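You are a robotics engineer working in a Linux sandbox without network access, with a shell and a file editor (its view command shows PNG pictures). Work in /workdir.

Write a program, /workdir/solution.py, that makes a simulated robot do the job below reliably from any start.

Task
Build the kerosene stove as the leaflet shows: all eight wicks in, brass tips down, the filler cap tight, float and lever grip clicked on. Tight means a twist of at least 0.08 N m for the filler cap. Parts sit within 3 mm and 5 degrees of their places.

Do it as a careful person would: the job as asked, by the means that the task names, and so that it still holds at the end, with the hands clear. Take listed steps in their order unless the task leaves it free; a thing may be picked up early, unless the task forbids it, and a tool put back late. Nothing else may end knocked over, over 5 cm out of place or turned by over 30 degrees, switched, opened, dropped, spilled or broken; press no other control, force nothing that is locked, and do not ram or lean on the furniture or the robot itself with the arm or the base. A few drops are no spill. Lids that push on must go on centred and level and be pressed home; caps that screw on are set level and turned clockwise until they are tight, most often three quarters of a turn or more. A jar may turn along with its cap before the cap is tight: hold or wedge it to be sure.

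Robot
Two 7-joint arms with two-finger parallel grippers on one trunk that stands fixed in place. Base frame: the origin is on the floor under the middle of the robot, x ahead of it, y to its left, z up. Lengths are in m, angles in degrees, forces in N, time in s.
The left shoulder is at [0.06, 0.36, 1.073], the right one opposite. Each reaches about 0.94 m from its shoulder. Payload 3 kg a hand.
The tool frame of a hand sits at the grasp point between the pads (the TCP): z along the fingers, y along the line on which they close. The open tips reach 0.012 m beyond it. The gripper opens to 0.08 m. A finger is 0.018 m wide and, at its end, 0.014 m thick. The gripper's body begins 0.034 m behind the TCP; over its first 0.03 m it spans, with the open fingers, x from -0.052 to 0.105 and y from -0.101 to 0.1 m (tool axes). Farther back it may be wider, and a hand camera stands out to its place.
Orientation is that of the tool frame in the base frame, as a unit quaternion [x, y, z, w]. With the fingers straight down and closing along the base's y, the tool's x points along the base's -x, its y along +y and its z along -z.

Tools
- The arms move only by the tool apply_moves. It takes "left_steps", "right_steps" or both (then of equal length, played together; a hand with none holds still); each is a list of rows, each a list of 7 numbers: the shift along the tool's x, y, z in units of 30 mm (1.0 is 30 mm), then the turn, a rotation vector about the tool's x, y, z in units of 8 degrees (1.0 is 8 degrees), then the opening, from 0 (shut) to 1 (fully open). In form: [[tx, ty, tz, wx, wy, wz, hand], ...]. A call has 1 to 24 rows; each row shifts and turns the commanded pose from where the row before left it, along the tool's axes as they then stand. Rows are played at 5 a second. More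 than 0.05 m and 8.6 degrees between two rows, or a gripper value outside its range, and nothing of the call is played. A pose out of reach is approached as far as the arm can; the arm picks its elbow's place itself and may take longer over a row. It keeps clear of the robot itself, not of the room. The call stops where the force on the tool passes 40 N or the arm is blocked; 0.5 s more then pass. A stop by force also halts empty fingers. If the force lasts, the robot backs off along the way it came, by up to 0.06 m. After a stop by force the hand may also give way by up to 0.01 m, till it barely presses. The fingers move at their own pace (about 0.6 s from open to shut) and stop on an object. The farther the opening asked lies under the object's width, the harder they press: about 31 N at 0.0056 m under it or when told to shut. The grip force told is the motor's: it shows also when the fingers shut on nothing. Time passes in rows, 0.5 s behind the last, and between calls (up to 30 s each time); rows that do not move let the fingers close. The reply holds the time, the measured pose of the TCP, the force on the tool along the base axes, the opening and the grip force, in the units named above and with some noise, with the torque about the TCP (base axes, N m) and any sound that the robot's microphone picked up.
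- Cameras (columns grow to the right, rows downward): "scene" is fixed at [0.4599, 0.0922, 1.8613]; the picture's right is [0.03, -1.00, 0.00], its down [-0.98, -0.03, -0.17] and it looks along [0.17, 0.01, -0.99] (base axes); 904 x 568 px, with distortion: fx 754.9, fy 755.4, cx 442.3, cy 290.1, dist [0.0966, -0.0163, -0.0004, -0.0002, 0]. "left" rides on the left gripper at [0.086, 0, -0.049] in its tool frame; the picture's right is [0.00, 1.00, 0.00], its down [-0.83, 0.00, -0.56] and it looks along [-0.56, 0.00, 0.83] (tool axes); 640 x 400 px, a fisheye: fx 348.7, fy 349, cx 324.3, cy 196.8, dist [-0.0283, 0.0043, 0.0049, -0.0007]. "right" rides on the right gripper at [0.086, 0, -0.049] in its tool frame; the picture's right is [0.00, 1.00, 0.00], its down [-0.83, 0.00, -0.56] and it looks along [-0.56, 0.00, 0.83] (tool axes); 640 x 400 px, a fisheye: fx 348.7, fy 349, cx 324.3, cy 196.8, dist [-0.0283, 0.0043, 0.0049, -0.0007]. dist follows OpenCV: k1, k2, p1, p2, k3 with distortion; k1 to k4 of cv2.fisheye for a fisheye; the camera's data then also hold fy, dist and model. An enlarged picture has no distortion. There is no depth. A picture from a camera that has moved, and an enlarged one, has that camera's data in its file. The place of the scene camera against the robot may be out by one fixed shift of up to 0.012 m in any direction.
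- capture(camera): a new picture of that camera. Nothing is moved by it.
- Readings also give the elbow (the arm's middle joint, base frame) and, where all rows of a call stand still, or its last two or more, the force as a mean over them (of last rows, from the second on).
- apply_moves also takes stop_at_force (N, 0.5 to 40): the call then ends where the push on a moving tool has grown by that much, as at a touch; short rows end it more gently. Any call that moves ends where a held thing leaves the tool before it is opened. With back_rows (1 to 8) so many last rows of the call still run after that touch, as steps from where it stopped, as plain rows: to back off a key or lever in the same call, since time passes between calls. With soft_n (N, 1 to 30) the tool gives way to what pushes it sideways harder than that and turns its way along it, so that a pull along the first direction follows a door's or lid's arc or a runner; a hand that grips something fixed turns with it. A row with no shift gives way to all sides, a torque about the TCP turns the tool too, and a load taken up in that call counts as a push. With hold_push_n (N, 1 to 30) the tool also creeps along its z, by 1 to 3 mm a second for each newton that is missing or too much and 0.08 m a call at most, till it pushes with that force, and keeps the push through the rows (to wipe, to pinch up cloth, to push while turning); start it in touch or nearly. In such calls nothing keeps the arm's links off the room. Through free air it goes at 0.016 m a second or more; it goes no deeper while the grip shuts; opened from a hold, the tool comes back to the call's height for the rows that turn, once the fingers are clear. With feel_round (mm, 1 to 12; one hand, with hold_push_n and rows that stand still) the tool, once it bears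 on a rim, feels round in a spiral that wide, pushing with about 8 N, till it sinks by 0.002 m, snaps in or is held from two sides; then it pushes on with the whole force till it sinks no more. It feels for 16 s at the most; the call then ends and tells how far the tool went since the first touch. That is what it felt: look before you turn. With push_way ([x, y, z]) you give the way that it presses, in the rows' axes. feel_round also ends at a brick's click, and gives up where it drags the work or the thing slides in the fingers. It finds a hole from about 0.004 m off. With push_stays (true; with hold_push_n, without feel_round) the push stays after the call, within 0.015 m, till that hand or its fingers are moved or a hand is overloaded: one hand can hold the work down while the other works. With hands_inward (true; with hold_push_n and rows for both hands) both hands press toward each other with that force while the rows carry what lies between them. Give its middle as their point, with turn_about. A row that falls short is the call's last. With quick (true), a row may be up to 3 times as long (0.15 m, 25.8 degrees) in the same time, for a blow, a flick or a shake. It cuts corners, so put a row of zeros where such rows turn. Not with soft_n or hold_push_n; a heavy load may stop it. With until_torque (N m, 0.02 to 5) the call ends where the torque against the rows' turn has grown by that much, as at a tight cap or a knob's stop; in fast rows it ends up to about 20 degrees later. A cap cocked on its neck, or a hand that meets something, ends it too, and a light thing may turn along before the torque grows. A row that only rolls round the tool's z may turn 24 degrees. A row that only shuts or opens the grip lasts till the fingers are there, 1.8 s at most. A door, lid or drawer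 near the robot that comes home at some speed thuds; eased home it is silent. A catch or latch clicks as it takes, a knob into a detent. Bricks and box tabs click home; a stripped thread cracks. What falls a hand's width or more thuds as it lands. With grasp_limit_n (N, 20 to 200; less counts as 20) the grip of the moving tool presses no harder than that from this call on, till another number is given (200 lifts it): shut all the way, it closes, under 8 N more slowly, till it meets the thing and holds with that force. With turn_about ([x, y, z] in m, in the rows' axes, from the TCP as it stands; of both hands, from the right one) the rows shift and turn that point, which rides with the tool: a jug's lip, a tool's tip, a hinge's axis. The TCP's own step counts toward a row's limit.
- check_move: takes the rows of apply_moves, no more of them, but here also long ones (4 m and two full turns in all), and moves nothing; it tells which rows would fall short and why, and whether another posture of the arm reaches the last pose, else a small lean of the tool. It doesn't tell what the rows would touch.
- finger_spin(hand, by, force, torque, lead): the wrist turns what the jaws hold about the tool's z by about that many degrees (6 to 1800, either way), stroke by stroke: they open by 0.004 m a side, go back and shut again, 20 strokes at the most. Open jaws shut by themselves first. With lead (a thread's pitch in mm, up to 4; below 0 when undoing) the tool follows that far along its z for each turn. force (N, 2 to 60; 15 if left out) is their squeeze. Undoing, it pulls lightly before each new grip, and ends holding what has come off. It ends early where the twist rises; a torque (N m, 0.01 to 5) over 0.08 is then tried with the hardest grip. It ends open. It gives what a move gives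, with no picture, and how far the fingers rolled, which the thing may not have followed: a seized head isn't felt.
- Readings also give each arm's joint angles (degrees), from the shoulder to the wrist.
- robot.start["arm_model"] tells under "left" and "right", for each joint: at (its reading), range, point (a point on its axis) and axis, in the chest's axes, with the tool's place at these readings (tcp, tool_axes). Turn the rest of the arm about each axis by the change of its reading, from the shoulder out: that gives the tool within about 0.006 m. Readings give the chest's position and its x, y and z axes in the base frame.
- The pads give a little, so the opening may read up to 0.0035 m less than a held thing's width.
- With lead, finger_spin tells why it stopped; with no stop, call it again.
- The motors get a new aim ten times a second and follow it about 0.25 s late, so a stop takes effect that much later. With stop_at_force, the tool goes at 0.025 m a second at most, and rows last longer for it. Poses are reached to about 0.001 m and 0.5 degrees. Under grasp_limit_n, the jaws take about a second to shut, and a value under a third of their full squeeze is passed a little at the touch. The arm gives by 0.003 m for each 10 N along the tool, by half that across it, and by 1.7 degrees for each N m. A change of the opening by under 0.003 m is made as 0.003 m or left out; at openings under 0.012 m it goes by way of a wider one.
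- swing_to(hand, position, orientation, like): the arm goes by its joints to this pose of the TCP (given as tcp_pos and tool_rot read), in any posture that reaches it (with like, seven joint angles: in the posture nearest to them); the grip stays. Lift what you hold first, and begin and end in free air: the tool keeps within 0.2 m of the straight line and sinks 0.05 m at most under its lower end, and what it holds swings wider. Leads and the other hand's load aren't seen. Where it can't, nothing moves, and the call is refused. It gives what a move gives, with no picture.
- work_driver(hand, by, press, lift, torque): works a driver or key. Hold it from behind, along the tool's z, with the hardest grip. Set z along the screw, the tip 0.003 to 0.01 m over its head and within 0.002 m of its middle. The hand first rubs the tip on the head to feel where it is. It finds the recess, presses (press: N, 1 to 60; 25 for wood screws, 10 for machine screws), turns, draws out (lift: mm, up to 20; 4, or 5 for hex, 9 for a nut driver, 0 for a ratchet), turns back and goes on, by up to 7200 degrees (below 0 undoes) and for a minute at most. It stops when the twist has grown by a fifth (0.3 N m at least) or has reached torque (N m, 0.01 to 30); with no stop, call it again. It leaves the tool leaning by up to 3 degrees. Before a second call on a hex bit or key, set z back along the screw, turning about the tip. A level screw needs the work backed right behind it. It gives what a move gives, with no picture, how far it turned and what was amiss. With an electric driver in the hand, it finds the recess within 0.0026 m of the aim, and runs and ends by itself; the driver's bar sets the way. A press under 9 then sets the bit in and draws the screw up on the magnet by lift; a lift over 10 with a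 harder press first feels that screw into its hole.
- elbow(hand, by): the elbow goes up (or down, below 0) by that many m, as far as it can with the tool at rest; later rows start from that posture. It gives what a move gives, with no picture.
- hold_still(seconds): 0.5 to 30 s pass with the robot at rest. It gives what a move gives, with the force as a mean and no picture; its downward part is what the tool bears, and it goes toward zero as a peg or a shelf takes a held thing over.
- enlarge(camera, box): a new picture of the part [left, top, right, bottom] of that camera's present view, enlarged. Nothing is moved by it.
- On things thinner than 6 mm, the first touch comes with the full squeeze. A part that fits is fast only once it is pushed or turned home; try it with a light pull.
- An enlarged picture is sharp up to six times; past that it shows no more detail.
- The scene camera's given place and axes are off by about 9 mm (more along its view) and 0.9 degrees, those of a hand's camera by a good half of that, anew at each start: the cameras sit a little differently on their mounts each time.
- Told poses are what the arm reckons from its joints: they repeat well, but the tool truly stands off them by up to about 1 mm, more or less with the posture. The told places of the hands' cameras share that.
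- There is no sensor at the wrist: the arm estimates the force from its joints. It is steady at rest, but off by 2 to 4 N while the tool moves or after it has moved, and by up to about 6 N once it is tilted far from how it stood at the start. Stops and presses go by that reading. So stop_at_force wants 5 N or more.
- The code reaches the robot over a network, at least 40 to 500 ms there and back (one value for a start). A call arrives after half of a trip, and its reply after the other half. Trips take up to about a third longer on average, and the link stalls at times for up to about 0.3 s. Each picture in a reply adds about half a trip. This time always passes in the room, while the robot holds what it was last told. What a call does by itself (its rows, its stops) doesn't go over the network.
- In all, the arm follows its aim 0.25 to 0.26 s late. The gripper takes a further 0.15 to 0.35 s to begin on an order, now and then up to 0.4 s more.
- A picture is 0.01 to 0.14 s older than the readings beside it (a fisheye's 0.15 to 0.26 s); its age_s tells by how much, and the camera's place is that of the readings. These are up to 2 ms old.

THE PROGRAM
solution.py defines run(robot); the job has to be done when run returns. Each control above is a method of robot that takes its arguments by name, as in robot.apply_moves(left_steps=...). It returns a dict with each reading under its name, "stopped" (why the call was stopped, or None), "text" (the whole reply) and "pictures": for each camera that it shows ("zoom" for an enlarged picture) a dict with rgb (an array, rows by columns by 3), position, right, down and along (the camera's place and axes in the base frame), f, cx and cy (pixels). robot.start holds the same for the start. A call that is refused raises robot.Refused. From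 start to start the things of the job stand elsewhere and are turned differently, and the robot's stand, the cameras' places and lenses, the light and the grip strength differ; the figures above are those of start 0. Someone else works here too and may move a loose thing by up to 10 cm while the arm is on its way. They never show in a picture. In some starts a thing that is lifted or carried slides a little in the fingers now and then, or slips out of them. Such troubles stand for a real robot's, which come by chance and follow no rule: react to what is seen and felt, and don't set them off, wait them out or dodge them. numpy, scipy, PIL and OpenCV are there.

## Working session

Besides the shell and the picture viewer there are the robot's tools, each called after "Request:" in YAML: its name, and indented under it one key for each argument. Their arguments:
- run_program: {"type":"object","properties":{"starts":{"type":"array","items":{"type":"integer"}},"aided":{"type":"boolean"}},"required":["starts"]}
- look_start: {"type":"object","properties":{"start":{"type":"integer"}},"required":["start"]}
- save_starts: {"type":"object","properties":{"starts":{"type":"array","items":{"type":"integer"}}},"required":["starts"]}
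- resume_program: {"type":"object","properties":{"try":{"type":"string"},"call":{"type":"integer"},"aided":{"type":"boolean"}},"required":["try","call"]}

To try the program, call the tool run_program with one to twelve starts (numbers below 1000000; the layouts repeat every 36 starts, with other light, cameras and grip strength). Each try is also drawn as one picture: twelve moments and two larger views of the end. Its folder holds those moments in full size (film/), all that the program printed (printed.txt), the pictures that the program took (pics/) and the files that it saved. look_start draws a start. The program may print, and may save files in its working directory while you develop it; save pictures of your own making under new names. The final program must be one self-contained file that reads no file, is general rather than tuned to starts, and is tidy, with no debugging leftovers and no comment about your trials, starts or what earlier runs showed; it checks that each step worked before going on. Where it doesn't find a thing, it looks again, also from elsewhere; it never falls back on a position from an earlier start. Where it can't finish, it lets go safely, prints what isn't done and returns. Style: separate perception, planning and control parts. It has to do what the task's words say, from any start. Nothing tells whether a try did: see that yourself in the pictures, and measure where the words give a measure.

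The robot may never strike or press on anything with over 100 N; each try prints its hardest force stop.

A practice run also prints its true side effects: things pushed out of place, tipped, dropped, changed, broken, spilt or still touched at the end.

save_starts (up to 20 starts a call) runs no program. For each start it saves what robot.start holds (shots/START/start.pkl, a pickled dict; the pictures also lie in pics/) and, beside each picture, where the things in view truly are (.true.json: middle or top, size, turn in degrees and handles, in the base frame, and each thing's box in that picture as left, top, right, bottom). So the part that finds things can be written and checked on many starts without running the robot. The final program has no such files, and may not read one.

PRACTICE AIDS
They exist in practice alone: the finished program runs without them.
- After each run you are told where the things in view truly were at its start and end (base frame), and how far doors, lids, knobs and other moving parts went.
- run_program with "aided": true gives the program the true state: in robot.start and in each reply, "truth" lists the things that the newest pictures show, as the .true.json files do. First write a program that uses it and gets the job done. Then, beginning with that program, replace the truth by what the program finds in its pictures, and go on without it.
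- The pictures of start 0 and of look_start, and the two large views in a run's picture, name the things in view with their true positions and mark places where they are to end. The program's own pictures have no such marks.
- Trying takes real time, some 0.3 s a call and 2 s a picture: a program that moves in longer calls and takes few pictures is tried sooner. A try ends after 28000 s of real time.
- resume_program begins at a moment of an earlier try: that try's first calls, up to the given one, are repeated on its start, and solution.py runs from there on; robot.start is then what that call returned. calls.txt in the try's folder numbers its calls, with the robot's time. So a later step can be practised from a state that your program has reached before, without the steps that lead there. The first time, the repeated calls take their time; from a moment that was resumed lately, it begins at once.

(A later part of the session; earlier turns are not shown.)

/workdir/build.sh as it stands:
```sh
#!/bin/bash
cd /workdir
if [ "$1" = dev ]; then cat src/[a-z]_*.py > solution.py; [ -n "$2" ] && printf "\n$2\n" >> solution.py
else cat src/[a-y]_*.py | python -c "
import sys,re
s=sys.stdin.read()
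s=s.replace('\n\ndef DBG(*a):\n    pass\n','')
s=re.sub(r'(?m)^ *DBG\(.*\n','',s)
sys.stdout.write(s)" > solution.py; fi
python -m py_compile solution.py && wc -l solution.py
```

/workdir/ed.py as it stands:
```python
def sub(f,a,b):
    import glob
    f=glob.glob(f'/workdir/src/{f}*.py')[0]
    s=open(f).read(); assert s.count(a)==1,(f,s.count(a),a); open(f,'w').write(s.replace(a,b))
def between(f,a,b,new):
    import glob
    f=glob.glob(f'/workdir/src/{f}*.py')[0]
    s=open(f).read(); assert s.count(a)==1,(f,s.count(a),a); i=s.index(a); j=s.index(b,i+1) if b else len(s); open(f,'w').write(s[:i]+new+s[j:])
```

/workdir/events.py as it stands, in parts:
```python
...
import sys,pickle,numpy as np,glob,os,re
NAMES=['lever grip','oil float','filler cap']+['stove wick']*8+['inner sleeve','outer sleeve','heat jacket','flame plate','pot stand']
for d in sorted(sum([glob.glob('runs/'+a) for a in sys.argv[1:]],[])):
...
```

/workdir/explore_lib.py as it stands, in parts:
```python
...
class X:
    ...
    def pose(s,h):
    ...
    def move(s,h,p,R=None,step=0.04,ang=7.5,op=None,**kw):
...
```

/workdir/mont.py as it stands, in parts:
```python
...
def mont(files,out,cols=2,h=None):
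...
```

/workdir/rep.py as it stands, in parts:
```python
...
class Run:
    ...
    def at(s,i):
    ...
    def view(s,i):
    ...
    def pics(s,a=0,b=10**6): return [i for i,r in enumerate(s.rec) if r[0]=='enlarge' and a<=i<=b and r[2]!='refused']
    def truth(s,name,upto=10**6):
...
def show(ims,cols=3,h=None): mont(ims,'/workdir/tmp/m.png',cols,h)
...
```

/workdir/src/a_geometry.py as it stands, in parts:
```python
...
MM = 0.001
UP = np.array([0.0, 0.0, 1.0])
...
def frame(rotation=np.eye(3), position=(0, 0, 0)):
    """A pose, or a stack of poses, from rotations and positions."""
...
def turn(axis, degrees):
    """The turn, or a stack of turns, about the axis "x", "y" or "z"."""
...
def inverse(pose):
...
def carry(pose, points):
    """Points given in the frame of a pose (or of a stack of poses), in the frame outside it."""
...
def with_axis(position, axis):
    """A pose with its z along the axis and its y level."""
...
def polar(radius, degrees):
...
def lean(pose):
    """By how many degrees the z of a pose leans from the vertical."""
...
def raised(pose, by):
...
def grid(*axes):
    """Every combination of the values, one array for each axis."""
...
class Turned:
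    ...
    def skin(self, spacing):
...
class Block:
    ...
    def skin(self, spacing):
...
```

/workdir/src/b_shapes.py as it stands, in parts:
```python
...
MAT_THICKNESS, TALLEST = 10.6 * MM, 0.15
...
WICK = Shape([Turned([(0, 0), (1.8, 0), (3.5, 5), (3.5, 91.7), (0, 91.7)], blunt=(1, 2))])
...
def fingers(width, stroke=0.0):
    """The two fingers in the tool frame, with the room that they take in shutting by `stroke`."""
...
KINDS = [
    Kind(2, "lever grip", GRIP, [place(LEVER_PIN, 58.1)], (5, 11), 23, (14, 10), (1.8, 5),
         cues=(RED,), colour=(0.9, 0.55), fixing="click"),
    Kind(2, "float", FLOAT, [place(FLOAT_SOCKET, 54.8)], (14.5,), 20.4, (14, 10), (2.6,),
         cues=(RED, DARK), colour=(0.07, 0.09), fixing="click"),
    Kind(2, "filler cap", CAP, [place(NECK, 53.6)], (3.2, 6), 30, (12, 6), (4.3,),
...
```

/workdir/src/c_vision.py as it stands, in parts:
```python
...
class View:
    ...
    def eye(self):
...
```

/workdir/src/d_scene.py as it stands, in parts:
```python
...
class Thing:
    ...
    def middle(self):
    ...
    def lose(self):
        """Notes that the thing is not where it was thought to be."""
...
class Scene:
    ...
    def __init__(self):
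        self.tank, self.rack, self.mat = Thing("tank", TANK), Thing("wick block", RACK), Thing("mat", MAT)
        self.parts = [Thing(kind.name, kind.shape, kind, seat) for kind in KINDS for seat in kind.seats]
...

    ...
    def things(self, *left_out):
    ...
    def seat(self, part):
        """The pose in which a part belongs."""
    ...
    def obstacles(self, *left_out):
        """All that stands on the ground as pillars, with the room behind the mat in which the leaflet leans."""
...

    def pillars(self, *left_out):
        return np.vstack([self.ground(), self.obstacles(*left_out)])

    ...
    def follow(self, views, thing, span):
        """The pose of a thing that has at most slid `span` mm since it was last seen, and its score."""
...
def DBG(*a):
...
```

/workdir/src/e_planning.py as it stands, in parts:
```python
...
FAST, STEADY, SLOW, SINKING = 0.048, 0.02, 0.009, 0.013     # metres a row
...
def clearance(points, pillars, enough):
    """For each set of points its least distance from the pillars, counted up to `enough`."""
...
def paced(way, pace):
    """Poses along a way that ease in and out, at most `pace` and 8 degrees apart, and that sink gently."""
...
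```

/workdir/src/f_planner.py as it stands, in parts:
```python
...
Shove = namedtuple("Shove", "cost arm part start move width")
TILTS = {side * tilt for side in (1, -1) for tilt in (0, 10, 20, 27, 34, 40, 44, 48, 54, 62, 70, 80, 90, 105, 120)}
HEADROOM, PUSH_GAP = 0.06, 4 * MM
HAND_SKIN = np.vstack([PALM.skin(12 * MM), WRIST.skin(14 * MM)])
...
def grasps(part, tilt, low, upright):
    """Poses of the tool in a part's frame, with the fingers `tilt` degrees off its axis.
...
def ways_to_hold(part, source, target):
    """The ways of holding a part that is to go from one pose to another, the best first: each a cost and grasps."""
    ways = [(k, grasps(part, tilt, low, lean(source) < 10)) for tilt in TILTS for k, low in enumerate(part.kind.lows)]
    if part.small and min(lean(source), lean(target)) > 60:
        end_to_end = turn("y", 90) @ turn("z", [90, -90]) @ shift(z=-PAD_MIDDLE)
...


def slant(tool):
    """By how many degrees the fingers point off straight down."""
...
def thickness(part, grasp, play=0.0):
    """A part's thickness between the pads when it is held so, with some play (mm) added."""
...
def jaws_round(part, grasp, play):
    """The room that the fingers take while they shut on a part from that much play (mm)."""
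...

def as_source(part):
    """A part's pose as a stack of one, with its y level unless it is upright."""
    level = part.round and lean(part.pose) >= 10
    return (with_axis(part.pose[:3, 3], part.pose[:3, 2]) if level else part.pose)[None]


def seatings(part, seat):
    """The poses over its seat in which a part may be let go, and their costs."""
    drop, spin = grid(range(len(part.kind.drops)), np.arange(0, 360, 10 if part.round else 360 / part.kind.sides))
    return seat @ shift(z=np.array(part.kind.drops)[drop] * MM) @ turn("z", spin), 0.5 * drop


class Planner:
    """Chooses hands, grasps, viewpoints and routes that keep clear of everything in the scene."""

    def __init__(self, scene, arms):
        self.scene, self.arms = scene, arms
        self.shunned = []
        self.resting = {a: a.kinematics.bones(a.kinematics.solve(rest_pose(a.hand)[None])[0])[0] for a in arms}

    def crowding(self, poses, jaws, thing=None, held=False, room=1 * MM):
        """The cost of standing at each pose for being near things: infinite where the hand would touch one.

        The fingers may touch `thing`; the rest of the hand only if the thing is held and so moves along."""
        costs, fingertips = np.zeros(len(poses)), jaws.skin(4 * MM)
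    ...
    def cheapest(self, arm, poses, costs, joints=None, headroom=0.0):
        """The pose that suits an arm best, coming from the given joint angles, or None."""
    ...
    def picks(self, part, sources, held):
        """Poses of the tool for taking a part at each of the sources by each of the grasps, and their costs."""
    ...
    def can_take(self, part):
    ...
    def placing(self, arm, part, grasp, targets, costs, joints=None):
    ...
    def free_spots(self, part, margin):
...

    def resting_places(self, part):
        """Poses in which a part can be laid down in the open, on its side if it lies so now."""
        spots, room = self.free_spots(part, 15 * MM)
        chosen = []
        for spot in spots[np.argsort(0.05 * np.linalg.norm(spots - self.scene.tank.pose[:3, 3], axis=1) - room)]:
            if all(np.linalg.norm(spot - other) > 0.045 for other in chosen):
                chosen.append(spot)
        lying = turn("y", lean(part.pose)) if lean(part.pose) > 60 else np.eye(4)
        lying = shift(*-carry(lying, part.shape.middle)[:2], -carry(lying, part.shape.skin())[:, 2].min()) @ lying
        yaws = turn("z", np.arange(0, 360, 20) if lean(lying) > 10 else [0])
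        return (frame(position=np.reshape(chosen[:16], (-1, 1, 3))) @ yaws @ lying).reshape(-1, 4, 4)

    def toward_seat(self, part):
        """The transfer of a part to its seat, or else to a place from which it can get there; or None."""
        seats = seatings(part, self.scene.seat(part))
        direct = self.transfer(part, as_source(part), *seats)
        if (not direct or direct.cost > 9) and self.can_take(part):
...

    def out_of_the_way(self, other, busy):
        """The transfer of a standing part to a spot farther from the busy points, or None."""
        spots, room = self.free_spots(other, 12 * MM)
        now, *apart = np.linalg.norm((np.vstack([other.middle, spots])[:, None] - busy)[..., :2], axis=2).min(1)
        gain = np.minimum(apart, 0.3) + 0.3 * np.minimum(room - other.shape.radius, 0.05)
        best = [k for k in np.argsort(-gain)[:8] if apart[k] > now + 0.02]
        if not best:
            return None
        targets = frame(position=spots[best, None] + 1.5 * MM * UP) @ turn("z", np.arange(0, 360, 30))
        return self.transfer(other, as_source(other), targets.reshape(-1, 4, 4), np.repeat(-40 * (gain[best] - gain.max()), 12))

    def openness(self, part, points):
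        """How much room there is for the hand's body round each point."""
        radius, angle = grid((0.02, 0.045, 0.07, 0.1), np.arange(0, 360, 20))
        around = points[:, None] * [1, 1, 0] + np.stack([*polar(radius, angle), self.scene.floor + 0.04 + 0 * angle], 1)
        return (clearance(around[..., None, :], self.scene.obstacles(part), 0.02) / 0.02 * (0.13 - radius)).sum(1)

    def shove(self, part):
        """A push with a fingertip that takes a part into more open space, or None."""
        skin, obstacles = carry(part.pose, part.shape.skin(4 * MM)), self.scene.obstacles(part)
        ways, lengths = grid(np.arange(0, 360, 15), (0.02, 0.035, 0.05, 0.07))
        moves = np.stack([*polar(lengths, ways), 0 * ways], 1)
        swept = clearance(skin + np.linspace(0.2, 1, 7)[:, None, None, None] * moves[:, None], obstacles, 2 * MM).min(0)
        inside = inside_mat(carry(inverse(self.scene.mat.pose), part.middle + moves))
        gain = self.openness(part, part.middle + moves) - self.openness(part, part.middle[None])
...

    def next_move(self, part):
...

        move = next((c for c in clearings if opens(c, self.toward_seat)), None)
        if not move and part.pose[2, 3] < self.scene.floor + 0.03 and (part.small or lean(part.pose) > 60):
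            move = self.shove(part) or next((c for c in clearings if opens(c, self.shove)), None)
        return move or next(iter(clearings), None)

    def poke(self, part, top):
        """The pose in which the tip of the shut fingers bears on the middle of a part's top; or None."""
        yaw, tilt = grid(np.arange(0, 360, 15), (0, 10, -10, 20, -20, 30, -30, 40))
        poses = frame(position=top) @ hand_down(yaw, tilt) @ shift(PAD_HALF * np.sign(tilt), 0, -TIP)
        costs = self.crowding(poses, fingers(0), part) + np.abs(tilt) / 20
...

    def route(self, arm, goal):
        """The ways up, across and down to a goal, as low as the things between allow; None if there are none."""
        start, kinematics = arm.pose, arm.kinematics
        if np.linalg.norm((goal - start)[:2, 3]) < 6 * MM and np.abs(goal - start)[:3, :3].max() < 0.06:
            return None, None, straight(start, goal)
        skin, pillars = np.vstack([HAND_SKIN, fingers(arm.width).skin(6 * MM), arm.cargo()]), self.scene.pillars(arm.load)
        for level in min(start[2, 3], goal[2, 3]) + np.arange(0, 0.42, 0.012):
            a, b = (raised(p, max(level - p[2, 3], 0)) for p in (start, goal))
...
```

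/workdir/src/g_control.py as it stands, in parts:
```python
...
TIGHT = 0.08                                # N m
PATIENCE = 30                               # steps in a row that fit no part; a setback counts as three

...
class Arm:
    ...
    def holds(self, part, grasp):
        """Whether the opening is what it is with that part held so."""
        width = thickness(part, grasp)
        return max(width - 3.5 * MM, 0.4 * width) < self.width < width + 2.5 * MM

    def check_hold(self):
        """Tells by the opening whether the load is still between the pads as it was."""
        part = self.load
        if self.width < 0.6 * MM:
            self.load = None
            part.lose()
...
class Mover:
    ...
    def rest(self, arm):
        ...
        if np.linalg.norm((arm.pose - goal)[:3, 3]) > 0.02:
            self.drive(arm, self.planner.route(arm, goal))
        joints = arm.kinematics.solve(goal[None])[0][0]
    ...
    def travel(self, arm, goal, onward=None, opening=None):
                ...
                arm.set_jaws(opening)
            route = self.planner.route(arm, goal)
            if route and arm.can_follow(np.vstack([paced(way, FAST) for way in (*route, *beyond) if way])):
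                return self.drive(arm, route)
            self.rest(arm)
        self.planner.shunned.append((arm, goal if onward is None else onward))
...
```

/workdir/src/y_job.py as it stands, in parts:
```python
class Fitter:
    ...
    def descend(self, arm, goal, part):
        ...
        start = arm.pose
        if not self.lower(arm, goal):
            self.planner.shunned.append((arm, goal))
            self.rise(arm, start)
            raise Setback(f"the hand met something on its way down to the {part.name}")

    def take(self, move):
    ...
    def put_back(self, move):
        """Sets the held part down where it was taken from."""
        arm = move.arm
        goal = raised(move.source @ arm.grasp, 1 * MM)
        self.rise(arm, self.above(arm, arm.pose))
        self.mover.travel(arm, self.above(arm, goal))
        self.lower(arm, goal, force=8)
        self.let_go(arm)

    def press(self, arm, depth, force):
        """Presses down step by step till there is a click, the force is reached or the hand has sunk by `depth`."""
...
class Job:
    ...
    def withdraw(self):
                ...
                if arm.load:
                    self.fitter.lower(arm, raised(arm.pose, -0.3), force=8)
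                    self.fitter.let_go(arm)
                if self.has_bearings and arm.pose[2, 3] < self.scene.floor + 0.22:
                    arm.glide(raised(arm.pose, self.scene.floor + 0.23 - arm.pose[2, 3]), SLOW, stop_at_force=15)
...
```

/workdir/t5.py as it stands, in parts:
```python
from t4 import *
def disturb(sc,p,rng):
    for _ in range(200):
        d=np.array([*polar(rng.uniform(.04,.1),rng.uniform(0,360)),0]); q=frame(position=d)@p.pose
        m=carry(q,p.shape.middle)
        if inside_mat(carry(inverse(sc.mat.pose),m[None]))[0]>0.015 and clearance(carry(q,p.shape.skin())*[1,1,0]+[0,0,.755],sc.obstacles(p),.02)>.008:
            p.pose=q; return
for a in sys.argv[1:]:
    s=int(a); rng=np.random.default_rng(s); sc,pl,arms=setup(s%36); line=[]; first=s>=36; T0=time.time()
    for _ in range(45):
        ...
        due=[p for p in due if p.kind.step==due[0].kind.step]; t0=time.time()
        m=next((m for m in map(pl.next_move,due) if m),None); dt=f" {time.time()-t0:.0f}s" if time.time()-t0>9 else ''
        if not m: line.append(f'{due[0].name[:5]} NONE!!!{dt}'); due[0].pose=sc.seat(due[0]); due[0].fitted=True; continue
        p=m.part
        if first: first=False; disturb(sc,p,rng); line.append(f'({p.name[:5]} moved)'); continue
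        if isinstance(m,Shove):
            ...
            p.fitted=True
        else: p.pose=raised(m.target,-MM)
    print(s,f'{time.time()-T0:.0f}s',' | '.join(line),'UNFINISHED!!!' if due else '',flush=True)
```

```bash
cd /workdir; python - <<'EOF'
from ed import *
sub('g','''        width = thickness(part, grasp)
        return max(width - 3.5 * MM, 0.4 * width) < self.width < width + 2.5 * MM
''','''        return -3.5 * MM < self.width - thickness(part, grasp) < 2.5 * MM
''')
sub('g','''        """Tells by the opening whether the load is still between the pads as it was."""
        part = self.load
        if self.width < 0.6 * MM:
''','''        """Tells whether the load is still between the pads as it was."""
        part = self.load
        if "left the tool" in str(self.stopped) or self.width < 1 * MM and not self.holds(part, self.grasp):
''')
sub('y','''        arm = move.arm
        goal = raised(move.source @ arm.grasp, 1 * MM)''','''        arm = move.arm
        goal = raised(move.source @ arm.grasp, 1 * MM)''')
sub('y','''        self.lower(arm, goal, force=8)
        self.let_go(arm)

''','''        self.lower(arm, goal)
        self.let_go(arm)
        move.part.lose()

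''')
sub('y','''                    self.fitter.lower(arm, raised(arm.pose, -0.3), force=8)
                    self.fitter.let_go(arm)
''','''                    self.fitter.abandon(arm)
''')
sub('y','''        self.lower(arm, goal)
        self.let_go(arm)
        move.part.lose()

''','''        self.abandon(arm, arm.pose[2, 3] - goal[2, 3])

    def abandon(self, arm, depth=0.3):
        """Sets the held part on whatever is beneath it; how it then lies has to be seen anew."""
        part = arm.load
        self.lower(arm, raised(arm.pose, -depth), force=10)
        self.let_go(arm)
        part.lose()

''')
# wary routes
sub('f','''    def route(self, arm, goal):
        """The ways up, across and down to a goal, as low as the things between allow; None if there are none."""
''','''    def route(self, arm, goal, stray=0.0):
        """The ways up, across and down to a goal, as low as the things between allow; None if there are none.

        It also clears the loose parts if they have been moved by up to `stray` since they were seen."""
''')
sub('f','''        skin, pillars = np.vstack([HAND_SKIN, fingers(arm.width).skin(6 * MM), arm.cargo()]), self.scene.pillars(arm.load)
''','''        skin = np.vstack([HAND_SKIN, fingers(arm.width).skin(6 * MM), arm.cargo()])
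        pillars = np.vstack([self.scene.pillars(arm.load), *self.scene.strays(stray, arm.load)])
''')
sub('d','''    def pillars(self, *left_out):''','''    def strays(self, distance, *left_out):
        """Pillars over all places that the loose parts would take if they were moved by some distance."""
        loose = [t for t in self.things(self.tank, self.rack, *left_out) if distance and not t.fitted and t.shape is not WICK]
        return [[*t.middle[:2], 0, 0, 0, 0, t.shape.radius + distance, t.shape.pillars(t.pose)[:, 7].max()] for t in loose]

    def pillars(self, *left_out):''')
sub('g','''            route = self.planner.route(arm, goal)
            if route and arm.can_follow(np.vstack([paced(way, FAST) for way in (*route, *beyond) if way])):
                return self.drive(arm, route)
''','''            for stray in (STRAY, 0):
                route = self.planner.route(arm, goal, stray)
                if route and arm.can_follow(np.vstack([paced(way, FAST) for way in (*route, *beyond) if way])):
                    return self.drive(arm, route)
''')
sub('g','self.drive(arm, self.planner.route(arm, goal))','self.drive(arm, self.planner.route(arm, goal, STRAY) or self.planner.route(arm, goal))')
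sub('g','''PATIENCE = 30 ''','''STRAY = 0.1                                 # how far someone may have moved a loose part
PATIENCE = 30 ''')
EOF
cat > top.py <<'EOF'
import cv2,numpy as np
def top(sc,g,title='',mark=None):
    """plan view: x up, y left; 1 px = 1.6 mm"""
    c=sc.tank.pose[:3,3]; im=np.full((300,620,3),235,np.uint8)
    def px(P): return np.int32(np.stack([310-(P[...,1]-c[1])/.0016,110-(P[...,0]-c[0])/.0016],-1))
    cv2.fillPoly(im,[px(g['carry'](sc.mat.pose,np.array([[-.17,-.439,0],[.17,-.439,0],[.17,.439,0],[-.17,.439,0]])))],(205,205,215))
    col={'lever grip':(230,0,0),'float':(0,0,230),'filler cap':(200,150,0),'tank':(60,150,60),'wick block':(170,130,90),'wick':(255,255,255)}
    for t in sc.things():
        for u in px(g['carry'](t.pose,t.shape.skin(.002))): cv2.circle(im,tuple(map(int,u)),0,col.get(t.name,(70,70,70)),-1)
    if mark is not None:
        for u in px(mark): cv2.circle(im,tuple(map(int,u)),0,(255,0,255),-1)
    cv2.putText(im,f'{title} tank {c[0]:.2f} {c[1]:.2f}',(4,292),0,.45,(0,0,0),1); return im
EOF
python - <<'EOF'
s=open('t5.py').read()
s=s.replace("from t4 import *","from t4 import *\nfrom top import top\nIMS=[]")
s=s.replace("if not m: line.append(","if not m: IMS.append(top(sc,g,a)); pickle.dump([(t.pose,t.fitted) for t in sc.parts],open(f'tmp/dead_{a}.pkl','wb')); line.append(")
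s+="if IMS:\n    from mont import mont; mont(IMS,'tmp/m.png',2,300)\n"
open('t5.py','w').write(s)
EOF
rm -f tmp/m.png; timeout 570 python t5.py 38 50 54 62
```

```text
38 112s (lever moved) | fille* r7 19s | pot s* l0 12s | SHOVE float [-49 -49] 13s | float* l3 26s | float r9 | arc60 | lever NONE!!! 
50 82s (lever moved) | fille* r7 15s | float* l4 38s | float r8 | arc60 | lever NONE!!! 
54 62s (lever moved) | pot s* l1 19s | float r1 10s | fille r1 10s | arc60 | lever NONE!!! 9s 
62 50s (pot s moved) | SHOVE lever [  0 -35] | arc60 | lever NONE!!! 
```

View /workdir/tmp/m.png

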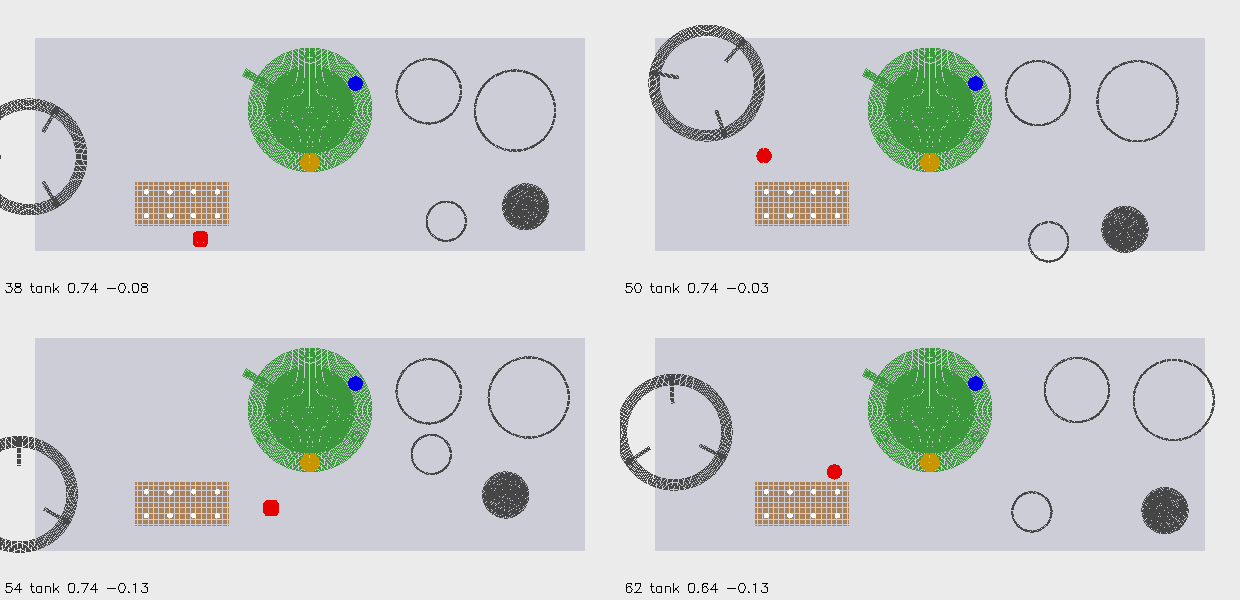

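```bash
cd /workdir; python - <<'EOF'
from ed import *
sub('f','62, 70, 80, 90, 105, 120)}','62, 70, 80, 90, 105, 120, 135, 150)}')
between('f','def as_source(part):','def seatings(','''def as_source(part):
    """The poses that a part may be said to have: a round one that is not upright has its y level."""
    if not part.round or lean(part.pose) < 10:
        return part.pose[None]
    return with_axis(part.pose[:3, 3], part.pose[:3, 2]) @ turn("z", np.arange(0, 180, 10) if lean(part.pose) > 170 else [0])


def on_its_side(shape):
    """The pose in which a round thing lies along x, with its middle over the origin."""
    skin, poses = shape.skin(), turn("y", np.arange(80, 100.1)) @ frame(position=-shape.middle)
    depths = -carry(poses, skin)[..., 2].min(1)
    return raised(poses[np.argmin(depths)], depths.min())


def spread(points, apart, count):
    """The numbers of the first points that keep apart from one another."""
    chosen = []
    for k, point in enumerate(points):
        if len(chosen) < count and all(np.linalg.norm(point - points[other]) > apart for other in chosen):
            chosen.append(k)
    return np.array(chosen, int)


''')
between('f','    def resting_places(self, part):','    def toward_seat(','''    def resting_places(self, part):
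        """Poses in which a part can be laid down in the open, on its side unless it stands the right way up."""
        spots, room = self.free_spots(part, 15 * MM)
        spots = spots[np.argsort(0.05 * np.linalg.norm(spots - self.scene.tank.pose[:3, 3], axis=1) - room)]
        turns = turn("z", np.arange(0, 360, 20)) @ on_its_side(part.shape) if lean(part.pose) > 60 else np.eye(4)
        return (frame(position=spots[spread(spots, 0.045, 16), None]) @ turns).reshape(-1, 4, 4)

    def seat_is_free(self, part):
        scene = self.scene
        loose = scene.obstacles(part, scene.tank, *[other for other in scene.parts if other.fitted])
        return clearance(carry(scene.seat(part), part.shape.skin()), loose, 4 * MM) > 3 * MM

''')
sub('f','''        seats = seatings(part, self.scene.seat(part))
        direct''','''        if not self.seat_is_free(part):
            return None
        seats = seatings(part, self.scene.seat(part))
        direct''')
between('f','    def out_of_the_way(','    def shove(','''    def out_of_the_way(self, other, busy):
        """The transfer of a standing part to a spot farther from the nearer of the busy points, or None.

        It likes spots far from them and from the small parts that are still loose."""
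        spots, room = self.free_spots(other, 12 * MM)
        small = [part.middle for part in self.scene.things(other) if part.small and not part.fitted]
        distances = np.linalg.norm((np.vstack([other.middle, spots])[:, None] - [*busy, *small])[..., :2], axis=2)
        now, *then = distances[:, np.argmin(distances[0, :len(busy)])]
        gain = np.minimum(distances[1:].min(1), 0.3) + 0.3 * np.minimum(room - other.shape.radius, 0.05)
        farther = [k for k in np.argsort(-gain) if then[k] > now + 0.025]
        if not farther:
            return None
        best = np.array(farther)[spread(spots[farther], 0.04, 16)]
        targets = frame(position=spots[best, None] + 1.5 * MM * UP) @ turn("z", np.arange(0, 360, 30))
        return self.transfer(other, as_source(other), targets.reshape(-1, 4, 4), np.repeat(40 * (gain[best[0]] - gain[best]), 12))

    def openness(self, part, points):
        """How much room there is for the hand's body round each point; less where the part was stuck before."""
        radius, angle = grid((0.02, 0.045, 0.07, 0.1), np.arange(0, 360, 20))
        around = points[:, None] * [1, 1, 0] + np.stack([*polar(radius, angle), self.scene.floor + 0.04 + 0 * angle], 1)
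        room = (clearance(around[..., None, :], self.scene.obstacles(part), 0.02) / 0.02 * (0.13 - radius)).sum(1)
        return room - sum(np.exp(-np.sum((points - end) ** 2, 1) / 0.035 ** 2) for end in self.dead_ends)

''')
sub('f','''        self.shunned = []
''','''        self.shunned, self.dead_ends = [], []
''')
between('f','''        move = next((c for c in clearings if opens(c, self.toward_seat)), None)''','    def poke(','''        move = next((c for c in clearings if opens(c, self.toward_seat)), None)
        if move or not (part.small or lean(part.pose) > 60) or part.pose[2, 3] > self.scene.floor + 0.04:
            return move or next(iter(clearings), None)
        move = self.shove(part) or next((c for c in clearings if opens(c, self.shove)), None)
        if not move:
            self.dead_ends.append(part.middle)
        return move or self.shove(part) or next(iter(clearings), None)

''')
s=open('t5.py').read()
s=s.replace("q=frame(position=d)@p.pose\n","q=frame(position=d)@p.pose\n        if p.small and rng.random()<.6: q=frame(position=q[:3,3])@turn('z',rng.uniform(0,360))@[np.eye(4),on_its_side(p.shape),on_its_side(p.shape),turn('y',180)][rng.integers(4)]\n        q=raised(q,.7505-carry(q,p.shape.skin())[:,2].min())\n")
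s=s.replace("line=[]; first=s>=36;","line=[]; first=s>=36; who=['lever grip','float','filler cap','pot stand'][(s//36+s)%4];")
s=s.replace("if first: first=False; disturb(sc,p,rng); line.append(f'({p.name[:5]} moved)'); continue","if first and (p.name==who or who=='pot stand'): first=False; p=next(q for q in sc.parts if q.name==who); disturb(sc,p,rng); line.append(f'({p.name[:5]} moved {lean(p.pose):.0f})'); continue")
s=s.replace("time.time()-t0>9","time.time()-t0>25")
open('t5.py','w').write(s)
EOF
python - <<'EOF'
from rep import *
for k in KINDS: print(k.name, lean(on_its_side(k.shape)).round(), on_its_side(k.shape)[:3,3]*1e3)
R=Run('021_start116'); R.at(200); p=R.part('float'); import time; t=time.time(); print(lean(p.pose)); m=R.planner.next_move(p); DBG('move',p,m); print(time.time()-t)
R.at(420); p=R.part('cap'); t=time.time(); m=R.planner.next_move(p); DBG('move',p,m); print(time.time()-t, m.target[:3,3] if hasattr(m,'target') else '')
R=Run('021_start121'); R.at(1000); p=R.part('jacket'); t=time.time(); m=R.planner.next_move(p); DBG('move',p,m); print(time.time()-t,m.target[:3,3])
EOF
```

```text
lever grip 90.0 [-11.5   0.   11.5]
float 95.0 [-13.8    0.    12.16]
filler cap 90.0 [-7.  0. 15.]
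wick 90.0 [-45.85   0.     3.5 ]
inner sleeve 90.0 [-45.    0.   32.4]
outer sleeve 90.0 [-43.5   0.   52.5]
heat jacket 90.0 [-41.    0.   65.2]
flame plate 100.0 [-9.85  0.   37.79]
pot stand 89.0 [-69.89   0.    90.71]
179.9058934640283
MOVE float inner sleeve right 0.3 -10/0>-10/0 final=False
5.2584943771362305
MOVE filler cap None
14.759583711624146 
MOVE heat jacket pot stand left 0.4 31/0>60/0 final=False
0.737332820892334 [0.6  0.38 0.75]
```

```bash
cd /workdir; python - <<'EOF'
from rep import *
from top import top
import time, rep
R=Run('021_start116'); R.at(200); p=R.part('float'); pl=R.planner; ims=[top(R.scene,rep.g,'200')]
print('can',pl.can_take(p))
R.at(262); print(p.middle); ims.append(top(R.scene,rep.g,'262')); t=time.time(); print('can',pl.can_take(p)); m=pl.toward_seat(p); DBG('move',p,m); print(time.time()-t)
R.at(420); p=R.part('cap'); ims.append(top(R.scene,rep.g,'420')); print('cap can',pl.can_take(p))
busy=np.array([p.middle,R.scene.seat(p)[:3,3]])
o=R.part('inner'); print(pl.can_take(o),pl.out_of_the_way(o,busy))
show(ims,2,300)
EOF
```

```text
can False
[ 0.62 -0.18  0.76]
can False
MOVE float None
2.1136457920074463
cap can False
False None
```

```bash
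cd /workdir; python - <<'EOF'
from ed import *
sub('f','''    ways = [(k, grasps(part, tilt, low, lean(source) < 10)) for tilt in TILTS for k, low in enumerate(part.kind.lows)]
''','''    lows = part.kind.lows if lean(source) < 150 else [part.shape.height / MM - 27]
    ways = [(k, grasps(part, tilt, low, lean(source) < 10)) for tilt in TILTS for k, low in enumerate(lows)]
''')
EOF
python - <<'EOF'
from rep import *
from top import top
import time, rep
R=Run('021_start116'); R.at(200); p=R.part('float'); pl=R.planner; ims=[top(R.scene,rep.g,'200')]
print('can',pl.can_take(p)); t=time.time(); m=pl.next_move(p); DBG('move',p,m); print(time.time()-t)
R.at(262); print(p.middle); ims.append(top(R.scene,rep.g,'262')); t=time.time(); print('can',pl.can_take(p)); m=pl.toward_seat(p); DBG('move',p,m); print(time.time()-t)
R.at(420); print(R.scene.unseen); R.scene.unseen=None; p=R.part('cap'); ims.append(top(R.scene,rep.g,'420')); print('cap can',pl.can_take(p))
m=pl.next_move(p); DBG('move',p,m)
show(ims,2,300)
EOF
```

```text
can False
MOVE float inner sleeve right 0.3 -10/0>-10/0 final=False
22.85243582725525
[ 0.62 -0.18  0.76]
can True
MOVE float None
21.618008136749268
0.9005590309084313
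cap can False
MOVE filler cap inner sleeve left 6.0 0/20>60/20 final=False
```

```bash
cd /workdir; python - <<'EOF'
from ed import *
sub('f','''        if not self.seat_is_free(part):
            return None
''','''        if lean(part.pose) > 150:
            places = self.resting_places(part)
            return self.transfer(part, as_source(part), raised(places, 1 * MM), 0) if len(places) else None
        if not self.seat_is_free(part):
            return None
''')
EOF
python - <<'EOF'
from rep import *
import time, rep
R=Run('021_start116'); pl=R.planner; p=R.part('float')
R.at(262);  t=time.time(); m=pl.toward_seat(p); DBG('move',p,m); print(time.time()-t, m.target[:3,3], m.target[:3,2])
p.pose=raised(m.target,-MM); t=time.time(); m=pl.toward_seat(p); DBG('move',p,m); print(time.time()-t)
EOF
(python t5.py $(seq 36 2 107) > tmp/t5a.txt 2>&1 &) ; (python t5.py $(seq 37 2 107) > tmp/t5b.txt 2>&1 &); sleep 540; cat tmp/t5a.txt tmp/t5b.txt
```

```text
MOVE float None
36 33s (float moved 96) | float*= l2 | float r7 | arc60 
38 102s (pot s moved 0) | lever* l4 38s | SHOVE float [-49 -49] | SHOVE float [-25 -43] | float* r4 | float r8 | arc60 
40 50s inner* l1 | (float moved 96) | float* r1 | float r8 | arc60 
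42 39s (pot s moved 0) | inner* r0 | float* l4 | float r8 | arc60 
44 29s (float moved 95) | float* r4 | float r8 | pot s* l0 | fille l5 | arc60 
46 31s (pot s moved 0) | lever l6 | SHOVE float [-61 -35] | float* l3 | float l8 | arc60 
48 54s lever l6 | (float moved 0) | arc60 
50 82s (pot s moved 0) | lever l6 | outer* r1 52s | float* l4 | float r5 | pot s* l0 | arc60 
52 9s (float moved 0) | arc60 
54 39s (pot s moved 0) | pot s* l0 | lever r8 | arc60 
56 62s inner* l1 | (float moved 95) | float* r8 | float r8 | arc60 
37 86s pot s* l0 | lever l5 | float* r3 | float r8 | (fille moved 90) | SHOVE fille [ 18 -68] | fille l8 | arc60 
39 60s (lever moved 0) | lever l5 | float* r3 | float r8 | SHOVE fille [20  0] | SHOVE fille [19  5] | SHOVE fille [ 9 34] | pot s* l0 | SHOVE fille [49 49] | arc60 
41 42s float* r3 | float r7 | (fille moved 90) | inner* r1 | arc60 
43 117s (lever moved 90) | inner* r0 39s | outer* r1 34s | lever*= r7 | lever r11 | arc60 
45 24s lever l7 | float r6 | (fille moved 0) | arc60 
47 34s (lever moved 0) | SHOVE float [-68 -18] | float* r6 | float r8 | arc60 
49 24s float* r7 | float r8 | (fille moved 40) | arc60 Traceback (most recent call last):
  File "<stdin>", line 4, in <module>
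AttributeError: 'NoneType' object has no attribute 'target'
```

```bash
cd /workdir; pkill -f t5.py; python - <<'EOF'
from rep import *
import time, rep
R=Run('021_start116'); pl=R.planner; p=R.part('float')
R.at(262); src=as_source(p); places=raised(pl.resting_places(p),MM); print(len(src),len(places),lean(src[0]),R.scene.unseen)
for base,held in ways_to_hold(p,src[0],places[0]):
    poses,c=pl.picks(p,src,held)
    print(round(base,1),len(held),slant(src[0]@held).round(),slant(places[0]@held).round(),np.isfinite(c).sum(),[bool(pl.cheapest(a,poses,c,headroom=HEADROOM)) for a in pl.arms],[bool(pl.placing(a,p,held[0],places,0)) for a in pl.arms])
    g=inverse(src[0])@poses[0]; P=places@g
    print('   tips',carry(P[0],jaws_round(p,g,10).skin())[:,2].min()-R.scene.floor)
EOF
```

```text
18 288 179.37504242402022 None
1.7 1 [29.] [55.] 1 [True, True] [False, False]
   tips -0.0009310440669504372
1.7 1 [29.] [55.] 18 [True, True] [False, False]
   tips -0.0009310440669504372
1.7 1 [44.] [40.] 0 [False, False] [False, False]
   tips -0.001061234521229859
1.7 1 [59.] [25.] 0 [False, False] [False, False]
   tips -0.0003210448830930357
1.7 1 [59.] [25.] 0 [False, False] [False, False]
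   tips -0.0003210448830930357
1.7 1 [44.] [40.] 13 [True, True] [False, False]
   tips -0.001061234521229859
```

```bash
cd /workdir; python - <<'EOF'
from ed import *
sub('f','raised(places, 1 * MM), 0) if len(places) else None','raised(places, 4 * MM), 0) if len(places) else None')
s=open('t5.py').read()
s=s.replace("else: p.pose=raised(m.target,-MM)","else: p.pose=raised(m.target,.7505-carry(m.target,p.shape.skin())[:,2].min())")
s=s.replace("on_its_side(p.shape),turn('y',180)][rng.integers(4)]","turn('y',180),turn('y',180)][rng.integers(4)]")
open('t5.py','w').write(s)
EOF
python - <<'EOF'
from rep import *
import time, rep
R=Run('021_start116'); pl=R.planner; p=R.part('float')
R.at(262);  t=time.time(); m=pl.toward_seat(p); DBG('move',p,m); print(time.time()-t, m.target[:3,3], m.target[:3,2])
p.pose=raised(m.target,-4*MM); t=time.time(); m=pl.toward_seat(p); DBG('move',p,m); print(time.time()-t)
EOF
(python t5.py $(seq 72 2 143) > tmp/t5a.txt 2>&1 &) ; (python t5.py $(seq 73 2 143) > tmp/t5b.txt 2>&1 &)
```

```text
MOVE float float right 7.8 -146/-31>-40/55 final=False
2.2807834148406982 [ 0.58 -0.05  0.77] [ 0.76 -0.64 -0.09]
MOVE float float right 2.5 -130/0>50/0 final=False
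9.298831939697266
```

```bash
cd /workdir; grep -n "MOVE wick" -B1 runs/021_start115/log.txt | head -4 | cut -c1-150; grep -n "MOVE wick" -B3 runs/021_start115/log.txt | head -4 | cut -c1-100; cat > tmp/exp.py <<'EOF'
def _run(robot):
    job = resumed(robot, '021_start115', CALL)
    fit, scene = job.fitter, job.scene
    for k, share in enumerate((0.0, 0.0, 0.3, 0.55, 0.8, 1.0)):
        while True:
            move = job.next_move()
            try:
                fit.take(move)
                break
            except Replan:
                pass
        arm, part = move.arm, move.part
        goal = fit.above(arm, move.target @ arm.grasp, 0.014)
        up, across, down = job.planner.route(arm, goal, STRAY)
        if k:
            arm.follow(paced(up, STEADY))
        if share:
            arm.follow(paced(lambda s: across(s * share), FAST))
        arm.load = None
        arm.set_jaws(0.02)
        part.lose()
        note("DROPPED", k, part.last_seen, arm.pose[:3, 3])
        scene.parts.remove(part)
        job.withdraw() if False else None
    job.has_bearings = True
    job.withdraw()
    scene.unseen = scene.floor + TALLEST
    views = job.lookout.survey(0) + job.lookout.survey(25)
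    note("VIEWS", [v.index for v in views])
EOF
sleep 500; cat tmp/t5a.txt tmp/t5b.txt
```

```text
430-STROKES 900 [-0.26, -0.0, 0.19] 0.75 0.18 [0.08, 0.14, 0.09]
431:MOVE wick wick right 0.3 150/-0>111/0 final=True
--
437-## Planning anew: the wick has shifted
428-  LIKELIEST [0.71]
429-SEAT filler cap 0.71 (2,) moved [0.2, -0.0, 0.0] by 0.1 yaw -0.1 [true1: err [0.0, -0.2, -0.2] t
430-STROKES 900 [-0.26, -0.0, 0.19] 0.75 0.18 [0.08, 0.14, 0.09]
431:MOVE wick wick right 0.3 150/-0>111/0 final=True
72 23s float*= l4 | float r7 | (fille moved 0) | arc60 
74 215s (lever moved 180) | fille* r6 | SHOVE lever [ 18 -68] | SHOVE lever [  0 -70] | SHOVE lever [-13 -48] | SHOVE lever [  0 -70] | SHOVE lever [ 49 -49] | inner* r2 | SHOVE lever [  0 -70] | SHOVE lever [-18 -68] | SHOVE lever [-13 -48] | SHOVE lever [-18 -30] 27s | lever* r12 | lever* r2 28s | lever l7 | SHOVE float [-61 -35] | float* l2 | float r9 | arc60 
76 52s inner* l1 | float* r4 | float r8 | (fille moved 180) | SHOVE fille [-61 -35] | fille* r9 | fille r5 | arc60 
78 42s (lever moved 0) | lever l6 | inner* r0 | float* l4 | float r8 | arc60 
80 18s pot s* l0 | (fille moved 0) | arc60 
73 74s (pot s moved 0) | lever l5 | float* r3 | float r8 | arc60 
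75 91s (float moved 96) | SHOVE float [-61 -35] | float r10 | SHOVE fille [20  0] | SHOVE fille [19  5] | SHOVE fille [ 9 34] | pot s* l0 | SHOVE fille [49 49] | arc60 
77 34s (pot s moved 0) | float* r3 | float r7 | arc60 
79 50s (float moved 180) | SHOVE float [-49  49] | float* l8 | float*= l5 | float r8 | arc60 
81 20s (pot s moved 0) | float r6 | arc60 
83 52s (float moved 96) | pot s* l0 | SHOVE float [61 35] | float*= l5 | float r8 | arc60 
85 26s (pot s moved 0) | float* r7 | float r8 | arc60 
87 77s (float moved 95) | SHOVE float [-35 -35] | inner* r1 | float* l4 | float r8 | arc60 
89 33s (pot s moved 0) | lever l7 | float* l2 | float r8 | arc60 
```

```bash
cd /workdir; sed -n 418,431p runs/021_start115/log.txt | cut -c1-90; free -m
```

```text
  407 apply r  n3 t663.2 [0.605, -0.132, 0.8236] yaw175 tilt-0 q[42, 31, -19, 118, 17, 34,
  408 apply r  n3 t664.5 [0.605, -0.132, 0.8237] yaw162 tilt-0 q[46, 32, -23, 118, 21, 34,
  409 apply r  n3 t665.9 [0.6049, -0.132, 0.8236] yaw151 tilt-0 q[48, 32, -25, 118, 22, 35
  410 apply r {'grasp_limit_n': 200} n1 t667.2 [0.6049, -0.132, 0.8236] yaw150 tilt-0 q[48
  411 apply r  n4 t668.8 [0.6056, -0.1316, 0.848] yaw150 tilt-1 q[49, 29, -27, 118, 21, 37
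  413 enlar r {'box': [164, 98, 579, 400]}    
TANK tank 0.75 () moved [0.1, -0.1, 0.0] by 0.0 yaw -0.1 
  414 enlar r {'box': [259, 218, 391, 350]}    
  415 enlar l {'box': [234, 185, 348, 299]}    
  416 enlar l {'box': [245, 225, 267, 247]}    
  LIKELIEST [0.71]
SEAT filler cap 0.71 (2,) moved [0.2, -0.0, 0.0] by 0.1 yaw -0.1 [true1: err [0.0, -0.2, -
STROKES 900 [-0.26, -0.0, 0.19] 0.75 0.18 [0.08, 0.14, 0.09]
MOVE wick wick right 0.3 150/-0>111/0 final=True
               total        used        free      shared  buff/cache   available
Mem:            3984         531        3053          13         632        3453
Swap:              0           0           0
```

```bash
cd /workdir; sed -i "s/CALL)/416)/; s/    fit, scene = job.fitter, job.scene/    fit, scene = job.fitter, job.scene\n    scene.parts[2].fitted = True/; /if False else None/d" tmp/exp.py; ./build.sh dev "$(cat tmp/exp.py | sed 's/%/%%/g')"
```

```text
2269 solution.py
```

Request:
resume_program:
  try: "021_start115"
  call: 416
  aided: true

```text
start 115: the program ran to its end; ended at 853 s after 156 calls; force stops 0; side effects: none; picture: runs/022_start115/film.png
truly, at the start (base frame, m): stove wick middle [0.521, 0.132, 0.797], turned -90.0 degrees; stove wick middle [0.559, 0.132, 0.797], turned -90.0 degrees; stove wick middle [0.521, 0.094, 0.797], turned -90.0 degrees; stove wick middle [0.559, 0.094, 0.797], turned -90.0 degrees; stove wick middle [0.521, 0.056, 0.797], turned -90.0 degrees; stove wick middle [0.559, 0.056, 0.797], turned -90.0 degrees; stove wick middle [0.521, 0.018, 0.797], turned -90.0 degrees; stove wick middle [0.559, 0.018, 0.797], turned -90.0 degrees; inner sleeve middle [0.609, -0.316, 0.796], turned 116.0 degrees; outer sleeve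 middle [0.72, -0.32, 0.794], turned -90.0 degrees; heat jacket middle [0.721, -0.491, 0.792], turned 77.0 degrees; flame plate middle [0.567, -0.476, 0.761], turned 73.0 degrees; pot stand middle [0.703, 0.135, 0.821], turned -90.0 degrees; filler cap middle [0.47, -0.368, 0.758], turned -149.0 degrees; oil float middle [0.54, -0.21, 0.765], turned -90.0 degrees; lever grip middle [0.54, -0.26, 0.762], turned 86.0 degrees
truly, at the end (base frame, m): stove wick middle [0.613, -0.032, 0.783], turned -104.0 degrees; stove wick middle [0.559, 0.132, 0.797], turned -90.0 degrees; stove wick middle [0.608, 0.067, 0.755], turned -43.0 degrees; stove wick middle [0.559, 0.094, 0.797], turned -90.0 degrees; stove wick middle [0.521, 0.056, 0.797], turned -89.0 degrees; stove wick middle [0.673, -0.17, 0.805], turned -160.0 degrees; stove wick middle [0.521, 0.018, 0.797], turned -74.0 degrees; stove wick middle [0.573, -0.084, 0.755], turned 132.0 degrees; inner sleeve middle [0.609, -0.316, 0.796], turned 116.0 degrees; outer sleeve middle [0.72, -0.32, 0.794], turned -90.0 degrees; heat jacket middle [0.721, -0.491, 0.792], turned 77.0 degrees; flame plate middle [0.567, -0.476, 0.761], turned 73.0 degrees; pot stand middle [0.703, 0.135, 0.821], turned -90.0 degrees; filler cap middle [0.605, -0.132, 0.811], turned -125.0 degrees; oil float middle [0.732, -0.203, 0.819], turned -128.0 degrees; lever grip middle [0.745, -0.032, 0.82], turned 107.0 degrees
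cpu 9
```

```bash
cd /workdir; grep "DROPPED\|VIEWS" runs/022_start115/log.txt; python - <<'EOF'
from rep import *
R=Run('022_start115'); P=R.pics(417); print(P[-20:])
for t in R.truth('wick'): print(t['centre'],t['tilt'],t['yaw'])
R.at(416)
V=[R.view(i) for i in P[-20:]]
show([V[k].rgb for k in (0,1,5,6,10,11)],3,440)
EOF
```

```text
DROPPED 0 [0.52007775 0.0175478  0.86060084] [0.5205 0.0173 0.9027]
DROPPED 1 [0.52071738 0.05661513 0.95680135] [0.5204 0.0565 0.9988]
DROPPED 2 [0.56738718 0.03872235 0.95520068] [0.567  0.0388 0.9977]
DROPPED 3 [ 0.59204301 -0.00368406  0.95600084] [ 0.5922 -0.0042  0.9976]
DROPPED 4 [ 0.63177644 -0.11501893  0.95650008] [ 0.6318 -0.1152  0.9986]
DROPPED 5 [ 0.67371689 -0.17061487  0.95780008] [ 0.673  -0.1705  1.0002]
VIEWS [529, 530, 531, 535, 536, 541, 542, 543, 547, 548, 553, 554, 555, 559, 560, 565, 566, 567, 571, 572]
[529, 530, 531, 535, 536, 541, 542, 543, 547, 548, 553, 554, 555, 559, 560, 565, 566, 567, 571, 572]
[0.613, -0.032, 0.783] 48 -104.0
[0.559, 0.132, 0.797] 0 -90.0
[0.608, 0.067, 0.755] 90 -43.0
[0.559, 0.094, 0.797] 0 -90.0
[0.521, 0.056, 0.797] 0 -89.0
[0.673, -0.17, 0.805] 0 -160.0
[0.521, 0.018, 0.797] 0 -74.0
[0.573, -0.084, 0.755] 90 132.0
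```

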